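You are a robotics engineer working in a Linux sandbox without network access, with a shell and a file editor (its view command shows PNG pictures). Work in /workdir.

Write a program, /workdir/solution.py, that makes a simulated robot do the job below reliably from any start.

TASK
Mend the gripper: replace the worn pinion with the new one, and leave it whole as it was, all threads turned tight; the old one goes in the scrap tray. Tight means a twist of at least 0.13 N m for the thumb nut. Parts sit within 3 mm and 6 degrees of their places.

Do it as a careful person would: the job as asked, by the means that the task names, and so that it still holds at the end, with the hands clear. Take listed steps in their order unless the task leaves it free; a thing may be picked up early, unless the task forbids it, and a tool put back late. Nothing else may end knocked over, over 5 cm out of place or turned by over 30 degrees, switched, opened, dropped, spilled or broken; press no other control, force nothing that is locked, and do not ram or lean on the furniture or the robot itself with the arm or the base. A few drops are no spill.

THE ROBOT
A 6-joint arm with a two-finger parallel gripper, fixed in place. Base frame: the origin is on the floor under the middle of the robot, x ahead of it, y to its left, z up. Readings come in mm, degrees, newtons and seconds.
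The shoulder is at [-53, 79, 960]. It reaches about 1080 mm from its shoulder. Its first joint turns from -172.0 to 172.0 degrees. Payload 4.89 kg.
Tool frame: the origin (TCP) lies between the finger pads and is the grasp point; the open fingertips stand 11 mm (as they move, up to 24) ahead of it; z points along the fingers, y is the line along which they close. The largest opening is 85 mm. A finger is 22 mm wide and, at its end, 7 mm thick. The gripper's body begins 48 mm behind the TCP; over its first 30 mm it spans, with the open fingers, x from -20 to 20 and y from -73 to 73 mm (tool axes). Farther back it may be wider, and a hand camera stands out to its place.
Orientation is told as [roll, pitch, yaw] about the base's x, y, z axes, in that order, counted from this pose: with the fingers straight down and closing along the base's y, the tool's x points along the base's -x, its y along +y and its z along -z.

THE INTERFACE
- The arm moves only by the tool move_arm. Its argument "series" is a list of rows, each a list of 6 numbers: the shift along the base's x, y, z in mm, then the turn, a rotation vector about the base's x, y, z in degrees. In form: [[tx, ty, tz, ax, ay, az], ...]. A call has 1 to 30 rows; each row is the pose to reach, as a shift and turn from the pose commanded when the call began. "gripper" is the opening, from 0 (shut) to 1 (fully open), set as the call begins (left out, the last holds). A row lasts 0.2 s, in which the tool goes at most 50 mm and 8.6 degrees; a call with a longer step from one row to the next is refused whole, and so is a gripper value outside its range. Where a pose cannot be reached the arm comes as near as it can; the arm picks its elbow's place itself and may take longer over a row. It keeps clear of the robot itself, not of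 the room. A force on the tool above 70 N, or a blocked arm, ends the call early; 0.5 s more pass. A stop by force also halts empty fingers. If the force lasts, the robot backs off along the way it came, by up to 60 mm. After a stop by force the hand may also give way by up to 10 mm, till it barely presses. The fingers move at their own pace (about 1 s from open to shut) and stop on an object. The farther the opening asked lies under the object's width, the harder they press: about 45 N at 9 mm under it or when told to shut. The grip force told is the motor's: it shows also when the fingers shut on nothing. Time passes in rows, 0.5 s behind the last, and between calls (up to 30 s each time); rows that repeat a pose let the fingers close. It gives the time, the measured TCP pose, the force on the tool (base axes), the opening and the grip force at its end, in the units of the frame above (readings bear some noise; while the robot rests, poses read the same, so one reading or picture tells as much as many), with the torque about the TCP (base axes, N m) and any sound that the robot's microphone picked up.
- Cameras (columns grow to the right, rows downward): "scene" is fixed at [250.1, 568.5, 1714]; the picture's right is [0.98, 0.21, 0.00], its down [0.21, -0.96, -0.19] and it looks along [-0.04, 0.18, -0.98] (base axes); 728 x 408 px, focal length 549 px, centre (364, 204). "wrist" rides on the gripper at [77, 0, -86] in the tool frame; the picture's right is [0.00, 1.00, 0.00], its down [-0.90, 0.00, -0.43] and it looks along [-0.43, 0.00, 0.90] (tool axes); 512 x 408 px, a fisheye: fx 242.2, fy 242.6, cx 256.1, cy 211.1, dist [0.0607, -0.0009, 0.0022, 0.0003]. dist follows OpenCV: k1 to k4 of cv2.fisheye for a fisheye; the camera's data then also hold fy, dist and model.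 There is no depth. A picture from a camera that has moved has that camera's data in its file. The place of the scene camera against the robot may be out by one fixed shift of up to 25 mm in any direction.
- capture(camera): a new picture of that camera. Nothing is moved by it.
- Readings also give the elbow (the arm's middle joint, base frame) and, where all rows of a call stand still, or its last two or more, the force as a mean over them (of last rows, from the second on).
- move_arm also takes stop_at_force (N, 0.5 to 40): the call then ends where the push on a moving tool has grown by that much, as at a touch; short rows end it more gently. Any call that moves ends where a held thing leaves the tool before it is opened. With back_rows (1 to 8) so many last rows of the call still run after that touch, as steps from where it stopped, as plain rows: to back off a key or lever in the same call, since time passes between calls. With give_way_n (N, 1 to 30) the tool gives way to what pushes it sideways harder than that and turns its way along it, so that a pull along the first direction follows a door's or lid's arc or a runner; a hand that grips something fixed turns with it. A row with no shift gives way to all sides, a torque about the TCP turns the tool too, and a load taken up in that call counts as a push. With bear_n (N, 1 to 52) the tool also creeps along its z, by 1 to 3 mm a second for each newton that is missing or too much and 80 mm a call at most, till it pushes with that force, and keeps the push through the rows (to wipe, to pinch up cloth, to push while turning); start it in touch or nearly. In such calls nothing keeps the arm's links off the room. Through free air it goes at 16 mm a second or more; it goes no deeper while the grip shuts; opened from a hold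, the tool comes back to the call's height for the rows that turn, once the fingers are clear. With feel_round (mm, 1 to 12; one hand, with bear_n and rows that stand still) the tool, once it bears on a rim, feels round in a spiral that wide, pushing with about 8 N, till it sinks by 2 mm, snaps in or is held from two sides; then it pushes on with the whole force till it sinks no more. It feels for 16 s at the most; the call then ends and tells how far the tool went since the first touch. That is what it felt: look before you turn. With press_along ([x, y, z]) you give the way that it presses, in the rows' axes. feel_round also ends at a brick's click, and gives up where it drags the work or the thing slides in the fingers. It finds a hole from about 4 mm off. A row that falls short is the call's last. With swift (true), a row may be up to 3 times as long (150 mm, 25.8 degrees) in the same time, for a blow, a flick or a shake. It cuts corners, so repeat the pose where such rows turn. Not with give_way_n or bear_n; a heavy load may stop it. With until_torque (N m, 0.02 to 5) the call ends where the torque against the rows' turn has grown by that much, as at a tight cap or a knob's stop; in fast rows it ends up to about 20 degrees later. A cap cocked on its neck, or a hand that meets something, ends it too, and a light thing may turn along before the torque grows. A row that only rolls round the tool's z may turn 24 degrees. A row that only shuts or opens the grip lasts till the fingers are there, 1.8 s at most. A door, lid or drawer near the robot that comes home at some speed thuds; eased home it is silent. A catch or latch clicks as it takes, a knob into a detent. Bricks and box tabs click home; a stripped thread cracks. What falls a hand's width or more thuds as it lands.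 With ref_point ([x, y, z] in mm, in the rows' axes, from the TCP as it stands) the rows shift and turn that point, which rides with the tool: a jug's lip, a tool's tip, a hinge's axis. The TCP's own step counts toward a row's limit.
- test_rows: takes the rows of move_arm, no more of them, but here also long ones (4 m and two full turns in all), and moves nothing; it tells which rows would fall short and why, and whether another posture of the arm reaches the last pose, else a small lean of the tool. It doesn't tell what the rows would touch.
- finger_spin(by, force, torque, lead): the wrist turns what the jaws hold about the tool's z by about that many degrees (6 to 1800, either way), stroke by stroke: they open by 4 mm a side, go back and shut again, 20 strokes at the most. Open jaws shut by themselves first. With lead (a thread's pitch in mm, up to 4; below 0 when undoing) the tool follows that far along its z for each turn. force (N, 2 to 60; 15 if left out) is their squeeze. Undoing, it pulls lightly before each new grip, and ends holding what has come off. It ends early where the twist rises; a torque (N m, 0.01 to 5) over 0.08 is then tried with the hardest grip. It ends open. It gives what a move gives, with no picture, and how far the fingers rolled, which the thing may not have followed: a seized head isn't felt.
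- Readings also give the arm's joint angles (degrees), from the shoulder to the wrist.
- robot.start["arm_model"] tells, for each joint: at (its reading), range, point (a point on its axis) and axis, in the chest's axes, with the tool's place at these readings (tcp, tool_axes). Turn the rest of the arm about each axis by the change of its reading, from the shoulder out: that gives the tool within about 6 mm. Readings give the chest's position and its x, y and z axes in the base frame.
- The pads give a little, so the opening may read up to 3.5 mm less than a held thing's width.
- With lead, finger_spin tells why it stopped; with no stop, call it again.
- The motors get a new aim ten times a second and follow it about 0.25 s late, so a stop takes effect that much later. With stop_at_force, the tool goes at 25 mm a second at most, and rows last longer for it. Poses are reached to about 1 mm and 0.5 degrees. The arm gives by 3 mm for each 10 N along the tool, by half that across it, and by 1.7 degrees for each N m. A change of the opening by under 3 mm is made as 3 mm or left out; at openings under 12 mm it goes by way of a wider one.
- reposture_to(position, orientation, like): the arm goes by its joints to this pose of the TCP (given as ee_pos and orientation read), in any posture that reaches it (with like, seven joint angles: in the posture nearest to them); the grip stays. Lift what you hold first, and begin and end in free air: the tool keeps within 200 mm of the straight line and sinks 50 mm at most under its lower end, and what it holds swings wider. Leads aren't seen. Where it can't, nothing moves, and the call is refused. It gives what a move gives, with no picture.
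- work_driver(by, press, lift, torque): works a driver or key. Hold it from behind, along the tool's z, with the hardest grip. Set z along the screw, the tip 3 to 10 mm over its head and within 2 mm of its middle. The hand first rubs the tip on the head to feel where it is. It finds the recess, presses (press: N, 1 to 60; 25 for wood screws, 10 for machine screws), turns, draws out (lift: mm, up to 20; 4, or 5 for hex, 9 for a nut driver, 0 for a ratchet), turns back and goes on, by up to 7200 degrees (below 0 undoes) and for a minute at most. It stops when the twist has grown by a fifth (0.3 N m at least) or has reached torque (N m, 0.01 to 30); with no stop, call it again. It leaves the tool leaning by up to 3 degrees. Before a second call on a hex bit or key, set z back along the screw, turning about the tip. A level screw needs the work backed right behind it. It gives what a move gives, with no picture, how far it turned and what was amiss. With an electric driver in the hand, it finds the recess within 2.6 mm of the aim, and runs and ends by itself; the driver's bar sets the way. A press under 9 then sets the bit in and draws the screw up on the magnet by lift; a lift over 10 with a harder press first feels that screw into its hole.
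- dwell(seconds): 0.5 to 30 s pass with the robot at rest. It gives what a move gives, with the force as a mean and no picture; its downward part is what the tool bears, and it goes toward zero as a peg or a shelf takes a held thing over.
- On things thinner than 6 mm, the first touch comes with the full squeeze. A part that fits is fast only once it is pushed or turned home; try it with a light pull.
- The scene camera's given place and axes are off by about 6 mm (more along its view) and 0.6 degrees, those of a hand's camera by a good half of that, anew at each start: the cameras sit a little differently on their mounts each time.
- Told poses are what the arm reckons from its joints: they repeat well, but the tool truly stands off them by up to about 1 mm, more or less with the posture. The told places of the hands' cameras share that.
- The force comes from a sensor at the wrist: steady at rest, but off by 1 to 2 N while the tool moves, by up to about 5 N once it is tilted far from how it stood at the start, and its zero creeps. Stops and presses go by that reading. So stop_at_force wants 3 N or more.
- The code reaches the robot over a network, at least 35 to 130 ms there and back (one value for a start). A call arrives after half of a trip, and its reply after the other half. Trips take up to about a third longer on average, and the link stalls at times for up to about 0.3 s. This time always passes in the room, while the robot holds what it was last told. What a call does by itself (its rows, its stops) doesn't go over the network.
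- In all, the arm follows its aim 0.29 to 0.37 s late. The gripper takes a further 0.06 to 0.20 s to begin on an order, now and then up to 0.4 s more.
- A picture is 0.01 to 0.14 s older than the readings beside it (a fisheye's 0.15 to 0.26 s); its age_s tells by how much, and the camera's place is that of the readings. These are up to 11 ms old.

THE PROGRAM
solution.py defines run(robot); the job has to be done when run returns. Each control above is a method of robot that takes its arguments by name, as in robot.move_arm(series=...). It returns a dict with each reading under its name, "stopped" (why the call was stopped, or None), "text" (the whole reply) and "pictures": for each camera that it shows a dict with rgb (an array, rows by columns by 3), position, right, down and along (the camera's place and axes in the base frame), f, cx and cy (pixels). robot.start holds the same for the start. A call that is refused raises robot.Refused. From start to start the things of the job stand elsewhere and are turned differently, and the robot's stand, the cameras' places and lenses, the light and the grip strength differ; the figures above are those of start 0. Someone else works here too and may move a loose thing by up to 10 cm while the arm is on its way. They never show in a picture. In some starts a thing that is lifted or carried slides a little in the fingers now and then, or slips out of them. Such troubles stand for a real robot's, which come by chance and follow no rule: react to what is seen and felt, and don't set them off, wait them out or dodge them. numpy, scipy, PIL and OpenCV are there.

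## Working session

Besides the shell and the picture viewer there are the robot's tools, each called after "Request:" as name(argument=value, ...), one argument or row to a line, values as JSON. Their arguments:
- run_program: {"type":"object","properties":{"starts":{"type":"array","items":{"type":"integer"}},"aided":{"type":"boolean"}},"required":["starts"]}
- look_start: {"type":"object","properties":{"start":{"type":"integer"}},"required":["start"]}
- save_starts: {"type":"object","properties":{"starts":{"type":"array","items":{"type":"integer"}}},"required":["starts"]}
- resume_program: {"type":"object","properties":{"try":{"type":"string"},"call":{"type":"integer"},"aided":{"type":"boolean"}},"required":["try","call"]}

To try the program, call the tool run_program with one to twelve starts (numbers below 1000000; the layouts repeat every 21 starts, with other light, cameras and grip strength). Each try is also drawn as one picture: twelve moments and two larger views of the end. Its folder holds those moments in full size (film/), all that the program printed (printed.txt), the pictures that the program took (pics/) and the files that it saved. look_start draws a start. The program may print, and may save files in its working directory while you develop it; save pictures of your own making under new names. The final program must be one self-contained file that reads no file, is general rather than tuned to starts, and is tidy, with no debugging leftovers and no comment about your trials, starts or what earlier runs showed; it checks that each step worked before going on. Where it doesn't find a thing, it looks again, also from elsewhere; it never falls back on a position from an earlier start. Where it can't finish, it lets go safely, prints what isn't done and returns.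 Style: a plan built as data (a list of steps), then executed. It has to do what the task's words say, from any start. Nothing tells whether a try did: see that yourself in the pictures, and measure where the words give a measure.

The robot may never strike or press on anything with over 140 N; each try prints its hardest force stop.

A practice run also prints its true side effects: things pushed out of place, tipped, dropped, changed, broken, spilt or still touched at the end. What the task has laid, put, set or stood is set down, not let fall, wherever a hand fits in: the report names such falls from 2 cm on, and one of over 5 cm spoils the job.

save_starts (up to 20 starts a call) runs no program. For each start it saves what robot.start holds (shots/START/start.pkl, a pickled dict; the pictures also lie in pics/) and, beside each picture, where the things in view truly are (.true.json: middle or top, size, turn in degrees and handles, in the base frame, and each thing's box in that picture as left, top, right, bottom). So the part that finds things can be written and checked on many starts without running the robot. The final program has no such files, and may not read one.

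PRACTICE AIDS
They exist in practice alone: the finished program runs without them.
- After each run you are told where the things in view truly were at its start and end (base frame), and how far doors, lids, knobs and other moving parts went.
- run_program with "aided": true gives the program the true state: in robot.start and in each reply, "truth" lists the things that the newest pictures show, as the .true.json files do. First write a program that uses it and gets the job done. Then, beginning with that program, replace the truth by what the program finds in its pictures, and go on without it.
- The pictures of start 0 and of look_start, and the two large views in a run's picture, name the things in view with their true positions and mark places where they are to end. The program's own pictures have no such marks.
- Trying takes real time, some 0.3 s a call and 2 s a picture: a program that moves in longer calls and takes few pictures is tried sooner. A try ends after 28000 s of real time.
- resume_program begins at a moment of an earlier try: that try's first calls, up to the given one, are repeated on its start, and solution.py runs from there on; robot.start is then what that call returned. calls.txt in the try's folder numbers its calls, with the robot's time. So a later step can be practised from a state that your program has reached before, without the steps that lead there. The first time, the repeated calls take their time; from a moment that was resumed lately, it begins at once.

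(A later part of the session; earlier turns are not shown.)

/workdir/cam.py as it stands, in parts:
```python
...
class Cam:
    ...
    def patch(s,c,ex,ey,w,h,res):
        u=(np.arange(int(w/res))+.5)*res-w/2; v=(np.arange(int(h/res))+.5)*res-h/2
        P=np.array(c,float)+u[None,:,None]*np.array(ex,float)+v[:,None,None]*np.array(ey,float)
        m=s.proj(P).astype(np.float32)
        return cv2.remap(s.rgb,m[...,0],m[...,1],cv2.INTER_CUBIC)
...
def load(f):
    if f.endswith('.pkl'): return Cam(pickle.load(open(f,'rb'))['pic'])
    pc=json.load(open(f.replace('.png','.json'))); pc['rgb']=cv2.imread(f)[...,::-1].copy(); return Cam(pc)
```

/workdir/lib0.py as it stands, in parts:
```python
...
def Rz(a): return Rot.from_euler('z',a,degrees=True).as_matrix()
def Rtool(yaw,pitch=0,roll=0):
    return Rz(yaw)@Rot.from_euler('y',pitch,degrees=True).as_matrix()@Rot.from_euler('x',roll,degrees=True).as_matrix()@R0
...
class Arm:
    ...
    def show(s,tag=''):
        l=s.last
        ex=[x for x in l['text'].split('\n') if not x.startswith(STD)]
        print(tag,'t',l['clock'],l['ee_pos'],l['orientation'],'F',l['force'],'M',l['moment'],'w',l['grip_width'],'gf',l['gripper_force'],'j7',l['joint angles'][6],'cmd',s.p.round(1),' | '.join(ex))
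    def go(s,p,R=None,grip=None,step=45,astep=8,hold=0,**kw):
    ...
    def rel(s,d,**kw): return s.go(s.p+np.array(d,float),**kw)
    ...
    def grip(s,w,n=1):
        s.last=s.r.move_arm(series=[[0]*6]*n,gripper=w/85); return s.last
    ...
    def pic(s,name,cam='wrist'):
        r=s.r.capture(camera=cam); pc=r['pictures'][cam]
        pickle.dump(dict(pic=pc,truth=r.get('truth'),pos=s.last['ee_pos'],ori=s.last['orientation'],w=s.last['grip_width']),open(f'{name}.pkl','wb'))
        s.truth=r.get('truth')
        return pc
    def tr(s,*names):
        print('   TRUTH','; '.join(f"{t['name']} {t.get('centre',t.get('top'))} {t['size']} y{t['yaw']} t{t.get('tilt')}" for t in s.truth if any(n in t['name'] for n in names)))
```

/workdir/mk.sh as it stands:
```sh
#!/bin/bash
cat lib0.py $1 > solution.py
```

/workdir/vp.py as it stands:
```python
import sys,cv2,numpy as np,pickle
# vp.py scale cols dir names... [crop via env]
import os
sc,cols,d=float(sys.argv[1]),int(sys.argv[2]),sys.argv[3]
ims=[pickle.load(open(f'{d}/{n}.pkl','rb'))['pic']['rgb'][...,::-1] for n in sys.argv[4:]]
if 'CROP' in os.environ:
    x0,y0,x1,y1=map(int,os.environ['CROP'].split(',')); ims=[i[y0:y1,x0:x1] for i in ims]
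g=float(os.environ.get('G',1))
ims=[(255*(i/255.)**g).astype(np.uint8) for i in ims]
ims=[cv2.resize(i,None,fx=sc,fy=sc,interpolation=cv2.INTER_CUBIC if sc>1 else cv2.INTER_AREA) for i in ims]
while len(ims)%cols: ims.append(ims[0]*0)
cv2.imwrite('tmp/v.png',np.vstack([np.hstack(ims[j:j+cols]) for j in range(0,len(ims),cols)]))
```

```bash
cd /workdir; tail -4 runs/006_start0/calls.txt; cat > e5.py <<'EOF'
def run(robot):
    a=Arm(robot)
    a.go([132,770,927],Rtool(0),hold=2); a.pic('stud0')
    a.go([80,680,927]); a.go([80,680,780]); a.go([80,680,750],step=2,stop_at_force=4); a.show('set')
    a.grip(40); a.go([80,680,930],hold=2); a.pic('p0'); a.tr('nut')
    a.go([288,770,930],Rtool(-90),grip=32)
    a.go([288,770,868],hold=2); a.show('down')
    for k in range(8):
        a.grip(18.5); a.show('grip')
        if k==0:
            for j in range(4):
                a.go(a.p,Rz(2)@a.R,hold=2); a.show('  tw')
        rows=[[0,0,(j+1)/14*0.9,0,0,(j+1)*23] for j in range(7)]
        # two halves keep each rotation vector under 180 degrees
        for h in range(2):
            a.go(a.p+[0,0,0.45],Rz(160-(8 if k==0 and h==0 else 0))@a.R,astep=23,hold=0)
        a.show('turned')
        a.rel([0,0,1.5],hold=2); a.show('  pull'); a.pic(f'k{k}'); a.tr('nut')
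        if a.last['force'][2]>-1.5 and k>4: break
        a.rel([0,0,-1.5])
        a.grip(32)
        for h in range(2): a.go(a.p,Rz(-160)@a.R,astep=23)
EOF
./mk.sh e5.py
```

```text
51 245.9 s move_arm
52 246.0 s capture
53 247.3 s move_arm
54 247.3 s capture
```

Request:
resume_program(
  try="runs/006_start0",
  call=54,
  aided=true,
)

```text
start 0: the program ran to its end; ended at 335 s after 64 calls; force stops 0; side effects: none; picture: runs/007_start0/film.png
truly, at the start (base frame, mm): new pinion middle [141.0, 609.0, 751.0], turned 129.0 degrees; gear cover middle [210.0, 770.0, 835.0], turned 0.0 degrees; toothed slide middle [219.0, 775.0, 835.0], turned -180.0 degrees; thumb nut middle [132.0, 770.0, 850.0], turned 0.0 degrees; gripper finger middle [171.0, 770.0, 876.0], turned 0.0 degrees; thumb nut middle [288.0, 770.0, 850.0], turned 0.0 degrees; gripper finger middle [249.0, 770.0, 876.0], turned -180.0 degrees; scrap tray top [353.0, 766.0, 744.0], turned 94.0 degrees
truly, at the end (base frame, mm): new pinion middle [141.0, 609.0, 751.0], turned 129.0 degrees; gear cover middle [210.0, 770.0, 835.0], turned 0.0 degrees; toothed slide middle [201.0, 765.0, 835.0], turned 0.0 degrees; toothed slide middle [219.0, 775.0, 835.0], turned -180.0 degrees; thumb nut middle [79.0, 680.0, 747.0], turned 70.0 degrees; gripper finger middle [21.0, 700.0, 773.0], turned 0.0 degrees; thumb nut middle [288.0, 770.0, 850.0], turned 0.0 degrees; gripper finger middle [20.0, 780.0, 773.0], turned -180.0 degrees; scrap tray top [353.0, 766.0, 744.0], turned 94.0 degrees; scrap tray middle [353.0, 766.0, 752.0], turned 94.0 degrees; leaflet middle [96.0, 1033.0, 873.0], turned 16.0 degrees

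grip t 290.1 [101.4, 700.2, 925.0] [3.1, -0.8, -68.0] F [0.6, -0.1, -0.2] M [0.01, 0.07, 0.0] w 18.9 gf 0.2 j7 144.6 cmd [101.1 699.5 924.6] mean force: [0.73, -0.01, -0.06]
turned t 294.3 [101.4, 699.6, 925.5] [3.0, -0.6, -108.0] F [0.3, 0.1, 0.2] M [-0.03, 0.04, 0.01] w 18.9 gf 0.1 j7 -175.3 cmd [101.1 699.5 925.5] 
  pull t 295.6 [101.4, 699.6, 927.3] [2.9, -0.6, -108.2] F [0.9, 0.3, 0.0] M [-0.05, 0.11, -0.01] w 18.9 gf 0.0 j7 -175.2 cmd [101.1 699.5 927. ] mean force: [0.65, 0.29, -0.01]
   TRUTH thumb nut [79.0, 680.0, 747.0] [22.0, 22.0, 15.0] y70.0 t0; thumb nut [288.0, 770.0, 850.0] [22.0, 22.0, 15.0] y0.0 t0
grip t 303.4 [101.7, 699.9, 925.5] [2.8, -0.7, -68.2] F [0.5, -0.2, 0.1] M [0.03, 0.06, 0.01] w 18.9 gf 0.0 j7 144.7 cmd [101.1 699.5 925.5] mean force: [0.41, -0.28, 0.18]
turned t 307.7 [101.6, 699.9, 926.9] [2.9, -0.7, -108.0] F [0.8, 0.2, 0.4] M [-0.01, 0.12, 0.01] w 18.9 gf 0.1 j7 -175.4 cmd [101.1 699.5 926.4] 
  pull t 309.0 [101.8, 699.6, 928.3] [2.9, -0.8, -108.1] F [0.8, 0.0, 0.2] M [0.0, 0.12, 0.01] w 18.9 gf 0.1 j7 -175.4 cmd [101.1 699.5 927.9] mean force: [0.87, 0.16, 0.16]
   TRUTH thumb nut [79.0, 680.0, 747.0] [22.0, 22.0, 15.0] y70.0 t0; thumb nut [288.0, 770.0, 850.0] [22.0, 22.0, 15.0] y0.0 t0
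grip t 316.8 [100.9, 699.2, 927.1] [2.9, -0.8, -68.1] F [0.8, 0.8, 1.0] M [-0.12, 0.11, 0.0] w 18.9 gf 0.1 j7 144.7 cmd [101.1 699.5 926.4] mean force: [0.8, 0.63, 1.14]
turned t 321.0 [101.3, 699.8, 927.8] [2.9, -0.8, -107.9] F [0.3, 0.0, -0.3] M [0.0, 0.04, 0.01] w 18.9 gf 0.0 j7 -175.5 cmd [101.1 699.5 927.3] 
  pull t 322.3 [101.3, 699.6, 928.9] [2.9, -0.8, -107.9] F [0.0, 0.1, -0.7] M [-0.01, -0.03, 0.01] w 18.9 gf 0.0 j7 -175.4 cmd [101.1 699.5 928.8] mean force: [0.08, 0.03, -0.55]
   TRUTH thumb nut [79.0, 680.0, 747.0] [22.0, 22.0, 15.0] y70.0 t0; thumb nut [288.0, 770.0, 850.0] [22.0, 22.0, 15.0] y0.0 t0
grip t 329.9 [101.3, 699.3, 927.9] [3.1, -0.8, -68.1] F [0.4, 0.4, -0.2] M [-0.07, 0.05, 0.0] w 18.9 gf 0.0 j7 144.7 cmd [101.1 699.5 927.3] mean force: [0.44, 0.56, -0.15]
turned t 334.1 [101.5, 699.8, 928.4] [2.8, -0.9, -108.2] F [-0.5, 0.4, 0.0] M [-0.06, -0.07, 0.0] w 18.9 gf 0.0 j7 -175.3 cmd [101.1 699.5 928.2] 
  pull t 335.4 [101.1, 699.6, 930.5] [2.8, -0.9, -108.3] F [-0.5, 1.0, -0.4] M [-0.13, -0.09, -0.01] w 18.9 gf 0.0 j7 -175.2 cmd [101.1 699.5 929.7] mean force: [-0.48, 0.89, -0.35]
   TRUTH thumb nut [79.0, 680.0, 747.0] [22.0, 22.0, 15.0] y70.0 t0; thumb nut [288.0, 770.0, 850.0] [22.0, 22.0, 15.0] y0.0 t0
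```

```bash
cd /workdir; head -12 runs/007_start0/printed.txt | cut -c1-520; sed -n 55,66p runs/007_start0/calls.txt
```

```text
set t 254.0 [79.7, 680.7, 768.3] [0.4, -1.1, -109.8] F [0.5, 0.4, 0.8] M [-0.01, 0.08, 0.02] w 22.1 gf 45.5 j7 -173.1 cmd [ 79.7 680.7 768.3] stopped in row 9: the force on the tool changed by as much as was asked; the commanded pose now lies on the row's line, as far along as the tool got
   TRUTH thumb nut [79.0, 680.0, 747.0] [22.0, 22.0, 15.0] y70.0 t0; thumb nut [288.0, 770.0, 850.0] [22.0, 22.0, 15.0] y0.0 t0
down t 259.7 [113.5, 696.4, 923.5] [0.8, -0.9, -109.8] F [1.1, 0.5, 0.0] M [-0.09, 0.13, 0.0] w 31.7 gf 0.1 j7 -175.3 cmd [113.5 696.4 923.5] out of reach, approached as far as the arm can: row 1 (row 1: joint 6 at its end (1 is at the shoulder); short by 24.0 mm and 1.0 degrees)
grip t 260.8 [113.5, 696.4, 923.5] [0.8, -0.9, -109.8] F [0.8, 0.3, 0.1] M [-0.06, 0.09, 0.01] w 18.9 gf 0.0 j7 -175.3 cmd [113.5 696.4 923.5] mean force: [0.97, 0.49, -0.04]
  tw t 262.1 [110.7, 697.2, 923.4] [1.2, -0.6, -109.3] F [0.8, 0.6, -0.5] M [-0.09, 0.1, -0.01] w 18.9 gf 0.1 j7 -175.5 cmd [113.5 696.4 923.5] mean force: [0.82, 0.53, -0.41]
  tw t 263.4 [107.4, 697.9, 923.7] [1.9, -0.8, -109.4] F [1.5, 0.3, -0.3] M [-0.03, 0.19, -0.01] w 18.9 gf 0.1 j7 -174.9 cmd [113.5 696.4 923.5] mean force: [1.32, 0.23, -0.11]
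  tw t 264.8 [105.3, 698.1, 923.8] [1.9, -0.8, -108.8] F [0.7, 0.2, 0.5] M [-0.02, 0.09, 0.0] w 18.9 gf 0.1 j7 -175.3 cmd [113.5 696.4 923.5] mean force: [0.68, 0.01, 0.38]
  tw t 266.0 [103.1, 699.0, 924.0] [2.4, -0.5, -108.3] F [1.3, -0.3, -0.3] M [0.04, 0.18, 0.0] w 18.9 gf 0.0 j7 -175.4 cmd [113.5 696.4 923.5] mean force: [1.02, -0.35, -0.37]
turned t 267.8 [101.1, 699.5, 923.7] [2.9, -0.8, -108.0] F [1.0, 0.5, -0.4] M [-0.07, 0.13, 0.0] w 18.9 gf 0.2 j7 -175.4 cmd [101.1 699.5 923.7] out of reach, approached as far as the arm can: row 1 (row 1: joint 6 at its end (1 is at the shoulder); short by 1.0 mm and 23.0 degrees)
  pull t 269.1 [101.2, 699.5, 924.9] [2.9, -0.8, -108.0] F [0.6, 0.7, 0.0] M [-0.1, 0.09, -0.01] w 18.9 gf 0.0 j7 -175.4 cmd [101.1 699.5 925.2] mean force: [0.72, 0.57, -0.12]
   TRUTH thumb nut [79.0, 680.0, 747.0] [22.0, 22.0, 15.0] y70.0 t0; thumb nut [288.0, 770.0, 850.0] [22.0, 22.0, 15.0] y0.0 t0
grip t 276.9 [101.6, 699.9, 923.6] [2.9, -0.7, -68.2] F [0.4, 0.3, 0.1] M [-0.05, 0.06, 0.0] w 18.9 gf 0.0 j7 144.7 cmd [101.1 699.5 923.7] mean force: [0.39, 0.16, 0.09]
55 248.9 s move_arm
56 248.9 s capture
57 250.2 s move_arm
58 251.7 s move_arm
59 254.0 s move_arm
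60 255.3 s move_arm
61 257.2 s move_arm
62 257.2 s capture
63 258.8 s move_arm
64 259.7 s move_arm
65 260.8 s move_arm
66 262.1 s move_arm
```

```bash
cd /workdir; cat > lib0.py <<'EOF'
import numpy as np, cv2, pickle
from scipy.spatial.transform import Rotation as Rot
R0=np.diag([-1.,1.,-1.])
def rv(v): return Rot.from_rotvec(v,degrees=True).as_matrix()
def ori2R(o): return Rot.from_euler('xyz',o,degrees=True).as_matrix()@R0
def Rz(a): return rv([0,0,a])
def Rq(q): return rv([q[4],q[5],0])@Rz(q[3])@R0
def read_q(l):
    R=ori2R(l['orientation']); z=-R[:,2]; ax=np.cross([0,0,1],z); s=np.linalg.norm(ax)
    t=ax/s*np.degrees(np.arctan2(s,z[2])) if s>1e-9 else np.zeros(3)
    F=rv(t).T@R@R0; yaw=np.degrees(np.arctan2(F[1,0],F[0,0]))
    j=l['joint angles']; ref=j[0]-j[6]; yaw=ref+(yaw-ref+180)%360-180
    return np.array([*l['ee_pos'],yaw,t[0],t[1]])
STD=('clock','ee_pos','orientation','force:','moment','grip_width','gripper_force','joint','elbow','chest','pictures','mean force')
class Arm:
    def __init__(s,robot):
        s.r=robot; s.last=robot.start; s.sync()
    def sync(s): s.q=read_q(s.last)
    @property
    def p(s): return s.q[:3].copy()
    def show(s,tag=''):
        l=s.last
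        ex=[x[:150] for x in l['text'].split('\n') if not x.startswith(STD)]
        print(tag,'t',l['clock'],read_q(l).round(1).tolist(),'F',l.get('mean force',l['force']),'M',l['moment'],'w',l['grip_width'],'gf',l['gripper_force'],'cmd',s.q[:4].round(1).tolist(),' | '.join(ex))
    def go(s,p=None,yaw=None,tilt=None,grip=None,step=45,astep=8,hold=0,**kw):
        q=s.q.copy()
        if p is not None: q[:3]=p
        if yaw is not None: q[3]=yaw
        if tilt is not None: q[4:]=tilt
        d=q-s.q
        n=int(max(1,np.ceil(np.linalg.norm(d[:3])/step),np.ceil(np.linalg.norm(d[3:])/astep)))
        qs=[s.q+d*k/n for k in range(1,n+1)]+[q]*hold
        return s.run(qs,grip,**kw)
    def run(s,qs,grip=None,**kw):
        if grip is not None: kw['gripper']=float(grip)/85
        while qs:
            part,qs=qs[:30],qs[30:]
            Ri=Rq(s.q).T
            rows=[[float(x) for x in [*(q[:3]-s.q[:3]),*Rot.from_matrix(Rq(q)@Ri).as_rotvec(degrees=True)]] for q in part]
            s.last=s.r.move_arm(series=rows,**kw); kw.pop('gripper',None)
            if s.last['stopped'] or 'out of reach' in s.last['text'] or 'bear_n' in kw or 'give_way_n' in kw:
                s.sync(); break
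            s.q=part[-1].copy()
        return s.last
    def rel(s,d,dyaw=0,**kw): return s.go(s.p+np.array(d,float),s.q[3]+dyaw,**kw)
    def grip(s,w,n=1):
        s.last=s.r.move_arm(series=[[0]*6]*n,gripper=w/85); return s.last
    def spin(s,**kw):
        s.last=s.r.finger_spin(**kw); s.sync(); return s.last
    def pic(s,name,cam='wrist'):
        r=s.r.capture(camera=cam); pc=r['pictures'][cam]
        pickle.dump(dict(pic=pc,truth=r.get('truth'),pos=s.last['ee_pos'],ori=s.last['orientation'],w=s.last['grip_width']),open(f'{name}.pkl','wb'))
        s.truth=r.get('truth')
        return pc
    def tr(s,*names):
        print('   TRUTH','; '.join(f"{t['name']} {t.get('centre',t.get('top'))} {t['size']} y{t['yaw']} t{t.get('tilt')}" for t in s.truth if any(n in t['name'] for n in names)))
EOF
cat > e5.py <<'EOF'
def run(robot):
    a=Arm(robot); a.show()
    a.go([132,770,927],180,(0,0),hold=2); a.pic('stud0')
    a.go([80,680,927],90); a.go([80,680,780]); a.go([80,680,750],step=2,stop_at_force=4); a.show('set')
    a.grip(40); a.go([80,680,930],hold=2); a.pic('p0'); a.tr('nut')
    a.go([288,770,930],-95,grip=32)
    a.go([288,770,868],hold=2); a.show('down')
    for k in range(8):
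        a.grip(0 if k==0 else 18.5); a.show('grip')
        if k==0:
            for j in range(3):
                a.rel([0,0,0],1,hold=2); a.show('  tw')
        a.go(a.p+[0,0,0.9],229,astep=23)
        a.show('turned')
        a.rel([0,0,1.5],hold=2); a.show('  pull')
        if a.last['force'][2]>-1.5 and k>4: break
        a.rel([0,0,-1.5])
        a.grip(32)
        a.go(None,-95,astep=23)
    a.pic(f'k{k}'); a.tr('nut')
    a.rel([0,0,40],hold=2); a.show('lift'); a.pic('nl'); a.tr('nut')
    a.go([130,680,927],90); a.go([130,680,780]); a.go([130,680,750],step=2,stop_at_force=4); a.show('set')
    a.grip(40); a.go([130,680,930],hold=2); a.pic('p1'); a.tr('nut')
    a.go([210,770,930],0,hold=2); a.pic('c0')
    a.go([210,770,868],hold=2); a.pic('c1'); a.grip(0); a.show('grip')
    for k in range(3): a.rel([0,0,3],hold=2); a.show('pull')
    a.go([210,770,930],hold=2); a.show('up'); a.pic('c2'); a.tr('cover')
    a.go([330,630,930]); a.go([330,630,805]); a.go([330,630,770],step=2,stop_at_force=4); a.show('set')
    a.grip(50); a.go([330,630,930],hold=2); a.pic('c3'); a.tr('cover')
    for yaw in (0,90,180):
        a.go([210,770,890],yaw,hold=2); a.pic(f'in{yaw}'); a.tr('pinion','slide')
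        c,s=np.cos(np.radians(yaw)),np.sin(np.radians(yaw))
        a.go([210+77*c,770+77*s,885],yaw,hold=2); a.pic(f'ab{yaw}')
EOF
./mk.sh e5.py
```

```text
(no output)
```

Request:
resume_program(
  try="runs/006_start0",
  call=54,
  aided=true,
)

```text
start 0: the program ran to its end; ended at 389 s after 83 calls; force stops 0; side effects: none; picture: runs/008_start0/film.png
truly, at the start (base frame, mm): new pinion middle [141.0, 609.0, 751.0], turned 129.0 degrees; gear cover middle [210.0, 770.0, 835.0], turned 0.0 degrees; toothed slide middle [219.0, 775.0, 835.0], turned -180.0 degrees; thumb nut middle [132.0, 770.0, 850.0], turned 0.0 degrees; gripper finger middle [171.0, 770.0, 876.0], turned 0.0 degrees; thumb nut middle [288.0, 770.0, 850.0], turned 0.0 degrees; gripper finger middle [249.0, 770.0, 876.0], turned -180.0 degrees; scrap tray top [353.0, 766.0, 744.0], turned 94.0 degrees
truly, at the end (base frame, mm): new pinion middle [141.0, 609.0, 751.0], turned 129.0 degrees; gear cover middle [210.0, 766.0, 847.0], turned 3.0 degrees; toothed slide middle [201.0, 765.0, 835.0], turned 0.0 degrees; toothed slide middle [219.0, 774.0, 835.0], turned 180.0 degrees; thumb nut middle [80.0, 680.0, 747.0], turned -90.0 degrees; thumb nut middle [288.0, 770.0, 855.0], turned 118.0 degrees; gripper finger middle [20.0, 780.0, 773.0], turned -180.0 degrees; scrap tray top [353.0, 766.0, 744.0], turned 94.0 degrees; scrap tray middle [353.0, 766.0, 752.0], turned 94.0 degrees; leaflet middle [96.0, 1033.0, 873.0], turned 16.0 degrees
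, 770.9, 915.6, 228.8, 0.0, 0.0] F [0.82, 0.35, -4.98] M [-0.06, 0.08, 0.02] w 17.9 gf 0.1 cmd [288.3, 770.9, 915.6, 228.8] stopped in row 3: the held thing left the tool; the commanded pose is now the measured one
   TRUTH thumb nut [288.0, 770.0, 855.0] [22.0, 22.0, 15.0] y116.0 t0
set t 348.4 [129.9, 680.3, 764.1, 90.2, 0.2, 0.0] F [0.6, 0.0, 0.9] M [-0.02, 0.07, 0.03] w 17.9 gf 0.0 cmd [129.9, 680.3, 764.1, 90.2] stopped in row 10: the force on the tool changed by as much as was asked; the commanded pose now lies on the row's line, as far along as the tool got
   TRUTH thumb nut [80.0, 680.0, 747.0] [22.0, 22.0, 15.0] y-90.0 t0; thumb nut [288.0, 770.0, 855.0] [22.0, 22.0, 15.0] y116.0 t0
grip t 358.3 [210.0, 769.8, 868.0, -0.3, 0.2, 0.1] F [0.92, 0.56, 0.2] M [-0.08, 0.19, 0.03] w 25.9 gf 45.0 cmd [210.0, 770.0, 868.0, 0.0] 
pull t 359.6 [210.1, 769.5, 870.7, -0.3, 0.1, 0.1] F [0.19, -0.35, -1.13] M [0.05, 0.01, 0.01] w 25.9 gf 44.7 cmd [210.0, 770.0, 871.0, 0.0] 
pull t 360.9 [210.2, 769.7, 873.4, -0.3, 0.1, 0.2] F [0.78, 0.13, -2.22] M [-0.03, 0.17, 0.0] w 25.9 gf 44.1 cmd [210.0, 770.0, 874.0, 0.0] 
pull t 362.2 [210.2, 769.6, 874.1, -0.3, 0.1, 0.8] F [1.94, -0.17, -6.93] M [0.07, 0.49, 0.0] w 25.9 gf 44.6 cmd [210.0, 770.0, 877.0, 0.0] 
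up t 363.7 [209.6, 769.9, 931.1, -0.3, 0.2, -0.0] F [5.44, 2.22, -19.46] M [0.07, 0.0, 0.01] w 0.0 gf 34.1 cmd [209.6, 769.9, 931.1, -0.3] stopped in row 4: the held thing left the tool; the commanded pose is now the measured one
   TRUTH gear cover [210.0, 769.0, 847.0] [184.0, 56.0, 41.0] y1.0 t7
set t 371.1 [330.0, 630.2, 770.2, -0.3, 0.1, 0.1] F [0.9, -0.4, 0.6] M [0.06, 0.09, 0.02] w 0.0 gf 34.1 cmd [330.0, 630.0, 770.0, -0.3] 
   TRUTH gear cover [210.0, 769.0, 847.0] [184.0, 56.0, 41.0] y1.0 t7
   TRUTH new pinion [141.0, 609.0, 751.0] [31.0, 32.0, 23.0] y129.0 t0; toothed slide [201.0, 765.0, 835.0] [80.0, 32.0, 40.0] y0.0 t0; toothed slide [219.0, 775.0, 835.0] [80.0, 32.0, 40.0] y180.0 t0; worn pinion [210.0, 770.0, 826.0] [31.0, 32.0, 23.0] y0.0 t0
   TRUTH new pinion [141.0, 609.0, 751.0] [31.0, 32.0, 23.0] y129.0 t0; toothed slide [201.0, 765.0, 835.0] [80.0, 32.0, 40.0] y0.0 t0; toothed slide [219.0, 775.0, 835.0] [80.0, 32.0, 40.0] y180.0 t0
   TRUTH new pinion [141.0, 609.0, 751.0] [31.0, 32.0, 23.0] y129.0 t0; toothed slide [201.0, 765.0, 835.0] [80.0, 32.0, 40.0] y0.0 t0; toothed slide [219.0, 774.0, 835.0] [80.0, 32.0, 40.0] y180.0 t2; worn pinion [210.0, 770.0, 826.0] [31.0, 32.0, 23.0] y1.0 t0
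```

```bash
cd /workdir; head -22 $(ls -d runs/* | tail -1)/printed.txt | cut -c1-220
```

```text
 t 247.3 [132.9, 770.4, 927.1, 229.7, -1.1, 0.4] F [1.1, 0.3, -1.0] M [-0.06, 0.14, -0.02] w 22.1 gf 44.9 cmd [132.9, 770.4, 927.1, 229.7] taken
set t 256.6 [79.9, 679.6, 768.5, 90.3, 0.0, 0.0] F [0.9, 0.5, 0.2] M [-0.05, 0.12, 0.02] w 22.1 gf 45.2 cmd [79.9, 679.6, 768.5, 90.3] stopped in row 8: the force on the tool changed by as much as was asked; the commande
   TRUTH thumb nut [80.0, 680.0, 747.0] [22.0, 22.0, 15.0] y-90.0 t0; thumb nut [288.0, 770.0, 850.0] [22.0, 22.0, 15.0] y0.0 t0
down t 266.9 [288.0, 770.5, 867.8, -95.2, 0.1, 0.1] F [0.88, 1.26, -0.31] M [-0.19, 0.1, 0.02] w 31.7 gf 0.0 cmd [288.0, 770.0, 868.0, -95.0] 
grip t 268.2 [288.3, 770.4, 867.9, -95.2, 0.1, 0.1] F [1.47, 1.31, -0.09] M [-0.2, 0.04, 0.01] w 21.6 gf 45.2 cmd [288.0, 770.0, 868.0, -95.0] 
  tw t 269.5 [288.3, 770.4, 867.9, -94.2, 0.1, 0.1] F [1.13, 0.96, 0.02] M [-0.18, 0.13, -0.01] w 21.6 gf 44.7 cmd [288.0, 770.0, 868.0, -94.0] 
  tw t 270.9 [288.3, 770.4, 867.9, -93.2, 0.0, 0.1] F [0.65, 0.64, 0.42] M [-0.06, 0.04, -0.02] w 21.6 gf 44.7 cmd [288.0, 770.0, 868.0, -93.0] 
  tw t 272.2 [288.3, 770.4, 867.9, -92.2, 0.0, 0.1] F [0.79, 0.32, 0.12] M [-0.06, 0.09, -0.01] w 21.6 gf 45.2 cmd [288.0, 770.0, 868.0, -92.0] 
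turned t 275.9 [288.2, 770.2, 868.8, 228.7, 0.0, 0.0] F [0.5, -0.1, 0.7] M [0.01, 0.09, -0.02] w 21.6 gf 45.0 cmd [288.0, 770.0, 868.9, 229.0] 
  pull t 277.1 [288.2, 770.2, 868.8, 228.7, 0.0, 0.0] F [0.58, 0.04, -1.92] M [0.04, 0.07, -0.01] w 21.6 gf 44.7 cmd [288.0, 770.0, 870.4, 229.0] 
grip t 283.9 [288.1, 770.4, 868.8, -95.3, -0.2, 0.0] F [1.05, 0.22, 0.29] M [-0.04, 0.08, 0.0] w 21.1 gf 17.8 cmd [288.0, 770.0, 868.9, -95.0] 
turned t 287.6 [288.4, 770.3, 869.7, 229.0, -0.1, -0.1] F [0.6, 0.5, 0.3] M [-0.11, 0.09, -0.03] w 21.1 gf 18.0 cmd [288.0, 770.0, 869.8, 229.0] 
  pull t 288.9 [288.4, 770.3, 869.7, 229.0, -0.1, -0.0] F [0.99, 0.74, -2.09] M [-0.11, 0.11, 0.0] w 21.1 gf 17.2 cmd [288.0, 770.0, 871.3, 229.0] 
grip t 296.3 [288.2, 770.1, 869.6, -95.1, -0.0, -0.1] F [0.52, 0.56, 0.18] M [-0.12, 0.03, 0.01] w 20.3 gf 17.0 cmd [288.0, 770.0, 869.8, -95.0] 
turned t 300.2 [288.1, 770.1, 870.8, 228.9, -0.1, -0.2] F [0.8, 0.5, -0.2] M [-0.1, 0.11, -0.02] w 20.3 gf 16.8 cmd [288.0, 770.0, 870.7, 229.0] 
  pull t 301.5 [288.1, 770.1, 870.8, 228.9, -0.1, -0.3] F [0.9, 0.73, -2.56] M [-0.11, 0.1, -0.01] w 20.3 gf 17.1 cmd [288.0, 770.0, 872.2, 229.0] 
grip t 308.7 [288.2, 770.2, 871.0, -95.2, 0.0, 0.0] F [0.42, 0.33, -0.25] M [-0.08, 0.04, 0.01] w 21.1 gf 17.2 cmd [288.0, 770.0, 870.7, -95.0] 
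turned t 312.4 [287.7, 769.4, 871.5, 228.9, -0.1, -0.1] F [-0.8, -5.2, 1.0] M [-0.07, 0.26, 0.0] w 20.3 gf 16.7 cmd [288.0, 770.0, 871.6, 229.0] 
  pull t 313.7 [287.7, 769.4, 871.5, 229.0, -0.1, -0.0] F [-1.01, -4.0, -1.01] M [-0.06, 0.24, 0.02] w 20.3 gf 16.3 cmd [288.0, 770.0, 873.1, 229.0] 
grip t 321.1 [288.5, 770.4, 871.8, -95.1, 0.1, -0.0] F [0.86, 0.65, 0.09] M [-0.13, 0.1, 0.01] w 21.6 gf 17.8 cmd [288.0, 770.0, 871.6, -95.0] 
turned t 324.8 [288.0, 769.7, 872.5, 228.8, -0.1, -0.3] F [0.6, -3.4, 0.4] M [-0.08, 0.08, -0.01] w 20.3 gf 16.5 cmd [288.0, 770.0, 872.5, 229.0] 
  pull t 326.1 [288.0, 769.7, 872.5, 228.9, -0.2, -0.2] F [0.59, -3.21, -1.13] M [-0.03, 0.04, -0.02] w 20.3 gf 16.6 cmd [288.0, 770.0, 874.0, 229.0] 
```

```bash
cd /workdir; sed -n 23,28p runs/008_start0/printed.txt | cut -c1-200; awk '$2>325 && $2<345' runs/008_start0/calls.txt | tr '\n' ';'
cat > e6.py <<'EOF'
def run(robot):
    a=Arm(robot); a.show()
    for k in range(3):
        a.grip(32)
        a.go(None,-95,astep=23)
        a.grip(0); a.show('grip')
        z=a.last['ee_pos'][2]
        a.go(a.p+[0,0,0.9],229,astep=23)
        a.show('turned')
        a.rel([0,0,3],hold=2); a.show('  pull')
        if a.p[2]-a.last['ee_pos'][2]<1.0: break
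        a.rel([0,0,-3])
    a.pic(f'k{k}'); a.tr('nut')
    a.rel([0,0,40],hold=2); a.show('lift'); a.pic('nl'); a.tr('nut')
    a.go([130,680,927],90); a.go([130,680,780]); a.go([130,680,750],step=2,stop_at_force=4); a.show('set')
    a.grip(40); a.go([130,680,930],hold=2); a.pic('p1'); a.tr('nut')
    a.go([210,770,930],0,(0,0),hold=2); a.pic('c0')
    a.go([210,770,868],hold=2); a.pic('c1'); a.grip(0); a.show('grip')
    for k in range(2): a.rel([0,0,4],hold=2); a.show('pull')
    a.go([210,770,930],hold=2); a.show('up'); a.pic('c2'); a.tr('cover')
    a.go([330,630,930]); a.go([330,630,805]); a.go([330,630,770],step=2,stop_at_force=4); a.show('set')
    a.grip(50); a.go([330,630,930],hold=2); a.pic('c3'); a.tr('cover')
    for yaw in (0,90,180):
        a.go([210,770,890],yaw,hold=2); a.pic(f'in{yaw}'); a.tr('pinion','slide')
        c,s=np.cos(np.radians(yaw)),np.sin(np.radians(yaw))
        a.go([210+77*c,770+77*s,885],yaw,hold=2); a.pic(f'ab{yaw}')
EOF
./mk.sh e6.py
```

```text
grip t 333.5 [288.2, 770.4, 872.7, -95.3, -0.1, 0.1] F [1.59, 0.31, -0.14] M [-0.03, 0.19, 0.02] w 21.6 gf 17.1 cmd [288.0, 770.0, 872.5, -95.0] 
turned t 337.3 [287.6, 769.4, 873.3, 229.1, -0.2, 0.1] F [-0.9, -4.6, 1.4] M [-0.07, 0.19, -0.02] w 20.3 gf 17.5 cmd [288.0, 770.0, 873.4, 229.0] 
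  pull t 338.6 [287.6, 769.4, 873.3, 229.2, -0.2, 0.2] F [-1.02, -3.34, -0.67] M [-0.11, 0.18, -0.01] w 20.3 gf 17.4 cmd [288.0, 770.0, 874.9, 229.0] 
   TRUTH thumb nut [288.0, 770.0, 855.0] [22.0, 22.0, 15.0] y118.0 t0
lift t 339.9 [288.3, 770.9, 915.6, 228.8, 0.0, 0.0] F [0.82, 0.35, -4.98] M [-0.06, 0.08, 0.02] w 17.9 gf 0.1 cmd [288.3, 770.9, 915.6, 228.8] stopped in row 3: the held thing left the tool; the comma
   TRUTH thumb nut [288.0, 770.0, 855.0] [22.0, 22.0, 15.0] y116.0 t0
94 326.1 s move_arm;95 327.0 s move_arm;96 328.4 s move_arm;97 332.1 s move_arm;98 333.5 s move_arm;99 337.3 s move_arm;100 338.6 s move_arm;101 338.6 s capture;102 339.9 s move_arm;103 340.0 s capture;104 344.3 s move_arm;
```

Request:
resume_program(
  try="runs/008_start0",
  call=99,
  aided=true,
)

```text
start 0: the program ran to its end; ended at 396 s after 41 calls; force stops 0; side effects: none; picture: runs/009_start0/film.png
truly, at the start (base frame, mm): new pinion middle [141.0, 609.0, 751.0], turned 129.0 degrees; gear cover middle [210.0, 770.0, 835.0], turned 0.0 degrees; toothed slide middle [219.0, 775.0, 835.0], turned -180.0 degrees; thumb nut middle [132.0, 770.0, 850.0], turned 0.0 degrees; gripper finger middle [171.0, 770.0, 876.0], turned 0.0 degrees; thumb nut middle [288.0, 770.0, 850.0], turned 0.0 degrees; gripper finger middle [249.0, 770.0, 876.0], turned -180.0 degrees; scrap tray top [353.0, 766.0, 744.0], turned 94.0 degrees
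truly, at the end (base frame, mm): new pinion middle [141.0, 609.0, 751.0], turned 129.0 degrees; gear cover middle [330.0, 630.0, 760.0], turned 0.0 degrees; toothed slide middle [201.0, 765.0, 835.0], turned 0.0 degrees; toothed slide middle [219.0, 775.0, 835.0], turned -180.0 degrees; thumb nut middle [80.0, 680.0, 747.0], turned -90.0 degrees; thumb nut middle [130.0, 682.0, 747.0], turned -58.0 degrees; gripper finger middle [20.0, 780.0, 773.0], turned -180.0 degrees; worn pinion middle [210.0, 770.0, 826.0], turned 0.0 degrees; scrap tray top [353.0, 766.0, 744.0], turned 94.0 degrees; scrap tray middle [353.0, 766.0, 752.0], turned 94.0 degrees; leaflet middle [96.0, 1033.0, 873.0], turned 16.0 degrees
.4, 229.0] 
   TRUTH thumb nut [288.0, 770.0, 859.0] [22.0, 22.0, 15.0] y81.0 t0
lift t 350.6 [288.0, 769.8, 917.0, 228.7, 0.1, -0.1] F [0.44, 0.17, -0.29] M [-0.07, 0.07, 0.0] w 21.1 gf 44.7 cmd [287.8, 769.2, 917.4, 229.0] 
   TRUTH thumb nut [288.0, 770.0, 899.0] [22.0, 22.0, 15.0] y81.0 t0
set t 359.1 [130.4, 681.6, 765.2, 89.9, -0.4, 0.0] F [0.6, 0.2, 0.4] M [-0.03, 0.06, 0.03] w 21.1 gf 44.6 cmd [130.4, 681.6, 765.2, 89.9] stopped in row 10: the force on the tool changed by as much as was asked; the commanded pose now lies on the row's line, as far along as the tool got
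   TRUTH thumb nut [80.0, 680.0, 747.0] [22.0, 22.0, 15.0] y-90.0 t0; thumb nut [130.0, 682.0, 747.0] [22.0, 22.0, 15.0] y-58.0 t0
grip t 369.0 [209.8, 769.7, 868.2, -0.3, -0.1, 0.2] F [0.63, 0.5, 0.7] M [-0.06, 0.07, 0.02] w 25.9 gf 44.2 cmd [210.0, 770.0, 868.0, 0.0] 
pull t 370.3 [209.7, 769.6, 871.7, -0.3, 0.0, 0.2] F [0.7, -0.04, -1.27] M [-0.01, 0.1, -0.01] w 25.9 gf 44.8 cmd [210.0, 770.0, 872.0, 0.0] 
pull t 371.8 [210.1, 769.7, 875.9, -0.3, 0.0, 0.2] F [1.02, 0.01, -1.56] M [-0.03, 0.13, -0.01] w 25.9 gf 45.2 cmd [210.0, 770.0, 876.0, 0.0] 
up t 373.3 [209.8, 769.4, 929.7, -0.3, -0.1, 0.2] F [0.31, 0.31, -1.11] M [-0.08, 0.03, -0.01] w 25.9 gf 45.1 cmd [210.0, 770.0, 930.0, 0.0] 
   TRUTH gear cover [210.0, 770.0, 897.0] [184.0, 56.0, 41.0] y0.0 t0
set t 378.5 [329.9, 630.1, 793.6, -0.3, 0.2, 0.1] F [0.1, -0.3, 0.5] M [-0.02, 0.06, 0.04] w 25.9 gf 44.8 cmd [329.9, 630.1, 793.6, -0.3] stopped in row 8: the force on the tool changed by as much as was asked; the commanded pose now lies on the row's line, as far along as the tool got
   TRUTH gear cover [330.0, 630.0, 760.0] [184.0, 56.0, 41.0] y0.0 t0
   TRUTH new pinion [141.0, 609.0, 751.0] [31.0, 32.0, 23.0] y129.0 t0; toothed slide [201.0, 765.0, 835.0] [80.0, 32.0, 40.0] y0.0 t0; toothed slide [219.0, 775.0, 835.0] [80.0, 32.0, 40.0] y-180.0 t0; worn pinion [210.0, 770.0, 826.0] [31.0, 32.0, 23.0] y0.0 t0
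   TRUTH new pinion [141.0, 609.0, 751.0] [31.0, 32.0, 23.0] y129.0 t0; toothed slide [201.0, 765.0, 835.0] [80.0, 32.0, 40.0] y0.0 t0; toothed slide [219.0, 775.0, 835.0] [80.0, 32.0, 40.0] y-180.0 t0; worn pinion [210.0, 770.0, 826.0] [31.0, 32.0, 23.0] y0.0 t0
   TRUTH new pinion [141.0, 609.0, 751.0] [31.0, 32.0, 23.0] y129.0 t0; toothed slide [201.0, 765.0, 835.0] [80.0, 32.0, 40.0] y0.0 t0; toothed slide [219.0, 775.0, 835.0] [80.0, 32.0, 40.0] y-180.0 t0; worn pinion [210.0, 770.0, 826.0] [31.0, 32.0, 23.0] y0.0 t0
```

```bash
cd /workdir; head -9 $(ls -d runs/* | tail -1)/printed.txt | cut -c1-220;  python3 vp.py 1 3 runs/009_start0 c0 c1 c2 in0 in90 in180 ab0 ab90 ab180
```

```text
 t 337.3 [287.8, 769.2, 873.5, 229.1, -0.2, 0.1] F [-0.9, -4.6, 1.4] M [-0.07, 0.19, -0.02] w 20.3 gf 17.6 cmd [287.8, 769.2, 873.5, 229.1] 
grip t 344.2 [288.3, 770.4, 873.1, -95.3, -0.1, 0.1] F [0.5, -0.54, 0.46] M [0.07, 0.03, 0.03] w 21.6 gf 45.4 cmd [287.8, 769.2, 873.5, -95.0] 
turned t 347.9 [288.4, 770.7, 873.9, 228.8, 0.0, -0.1] F [0.5, -0.3, 0.1] M [-0.04, 0.03, 0.01] w 21.1 gf 44.9 cmd [287.8, 769.2, 874.4, 229.0] 
  pull t 349.2 [288.3, 770.4, 877.0, 228.7, 0.1, -0.1] F [0.6, -0.4, -0.55] M [0.07, 0.07, 0.0] w 21.1 gf 45.0 cmd [287.8, 769.2, 877.4, 229.0] 
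   TRUTH thumb nut [288.0, 770.0, 859.0] [22.0, 22.0, 15.0] y81.0 t0
lift t 350.6 [288.0, 769.8, 917.0, 228.7, 0.1, -0.1] F [0.44, 0.17, -0.29] M [-0.07, 0.07, 0.0] w 21.1 gf 44.7 cmd [287.8, 769.2, 917.4, 229.0] 
   TRUTH thumb nut [288.0, 770.0, 899.0] [22.0, 22.0, 15.0] y81.0 t0
set t 359.1 [130.4, 681.6, 765.2, 89.9, -0.4, 0.0] F [0.6, 0.2, 0.4] M [-0.03, 0.06, 0.03] w 21.1 gf 44.6 cmd [130.4, 681.6, 765.2, 89.9] stopped in row 10: the force on the tool changed by as much as was asked; the comm
   TRUTH thumb nut [80.0, 680.0, 747.0] [22.0, 22.0, 15.0] y-90.0 t0; thumb nut [130.0, 682.0, 747.0] [22.0, 22.0, 15.0] y-58.0 t0
```

View /workdir/tmp/v.png

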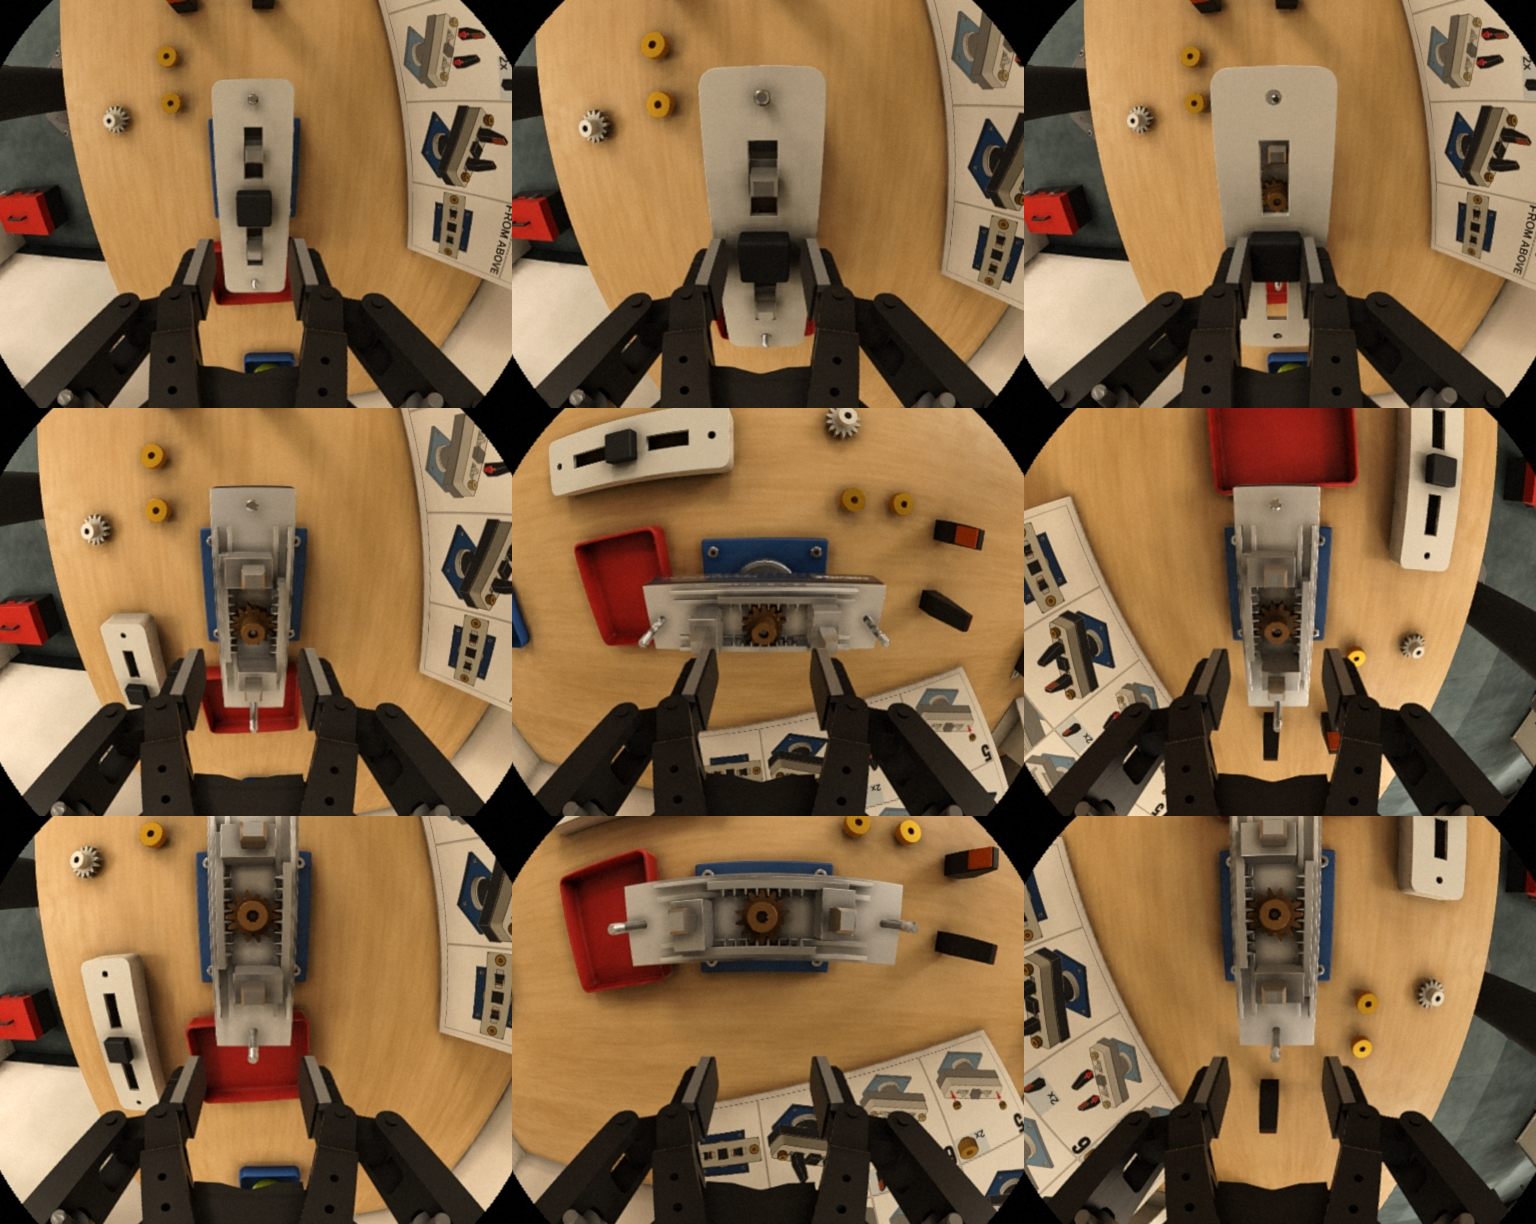

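```bash
cd /workdir; python3 -c "
from cam import *
ims=[]
for n in ['ab0','ab90','ab180']:
    c=load('runs/009_start0/'+n+'.pkl')
    p=c.patch([210,770,825],[1,0,0],[0,-1,0],100,60,0.125)
    ims.append((255*(p/255.)**0.7).astype(np.uint8))
c=load('runs/003_start0/c2.pkl')
p=c.patch([141,609,750],[1,0,0],[0,-1,0],100,60,0.125); ims.append(p)
for p in ims:
    cv2.drawMarker(p,(400,240),(0,255,0),cv2.MARKER_CROSS,20,1)
    for k in range(-5,6): cv2.line(p,(400+80*k,0),(400+80*k,12),(0,255,0),1)
cv2.imwrite('tmp/v.png',np.vstack([np.hstack(ims[:2]),np.hstack(ims[2:])])[...,::-1])
"

```

```text
(no output)
```

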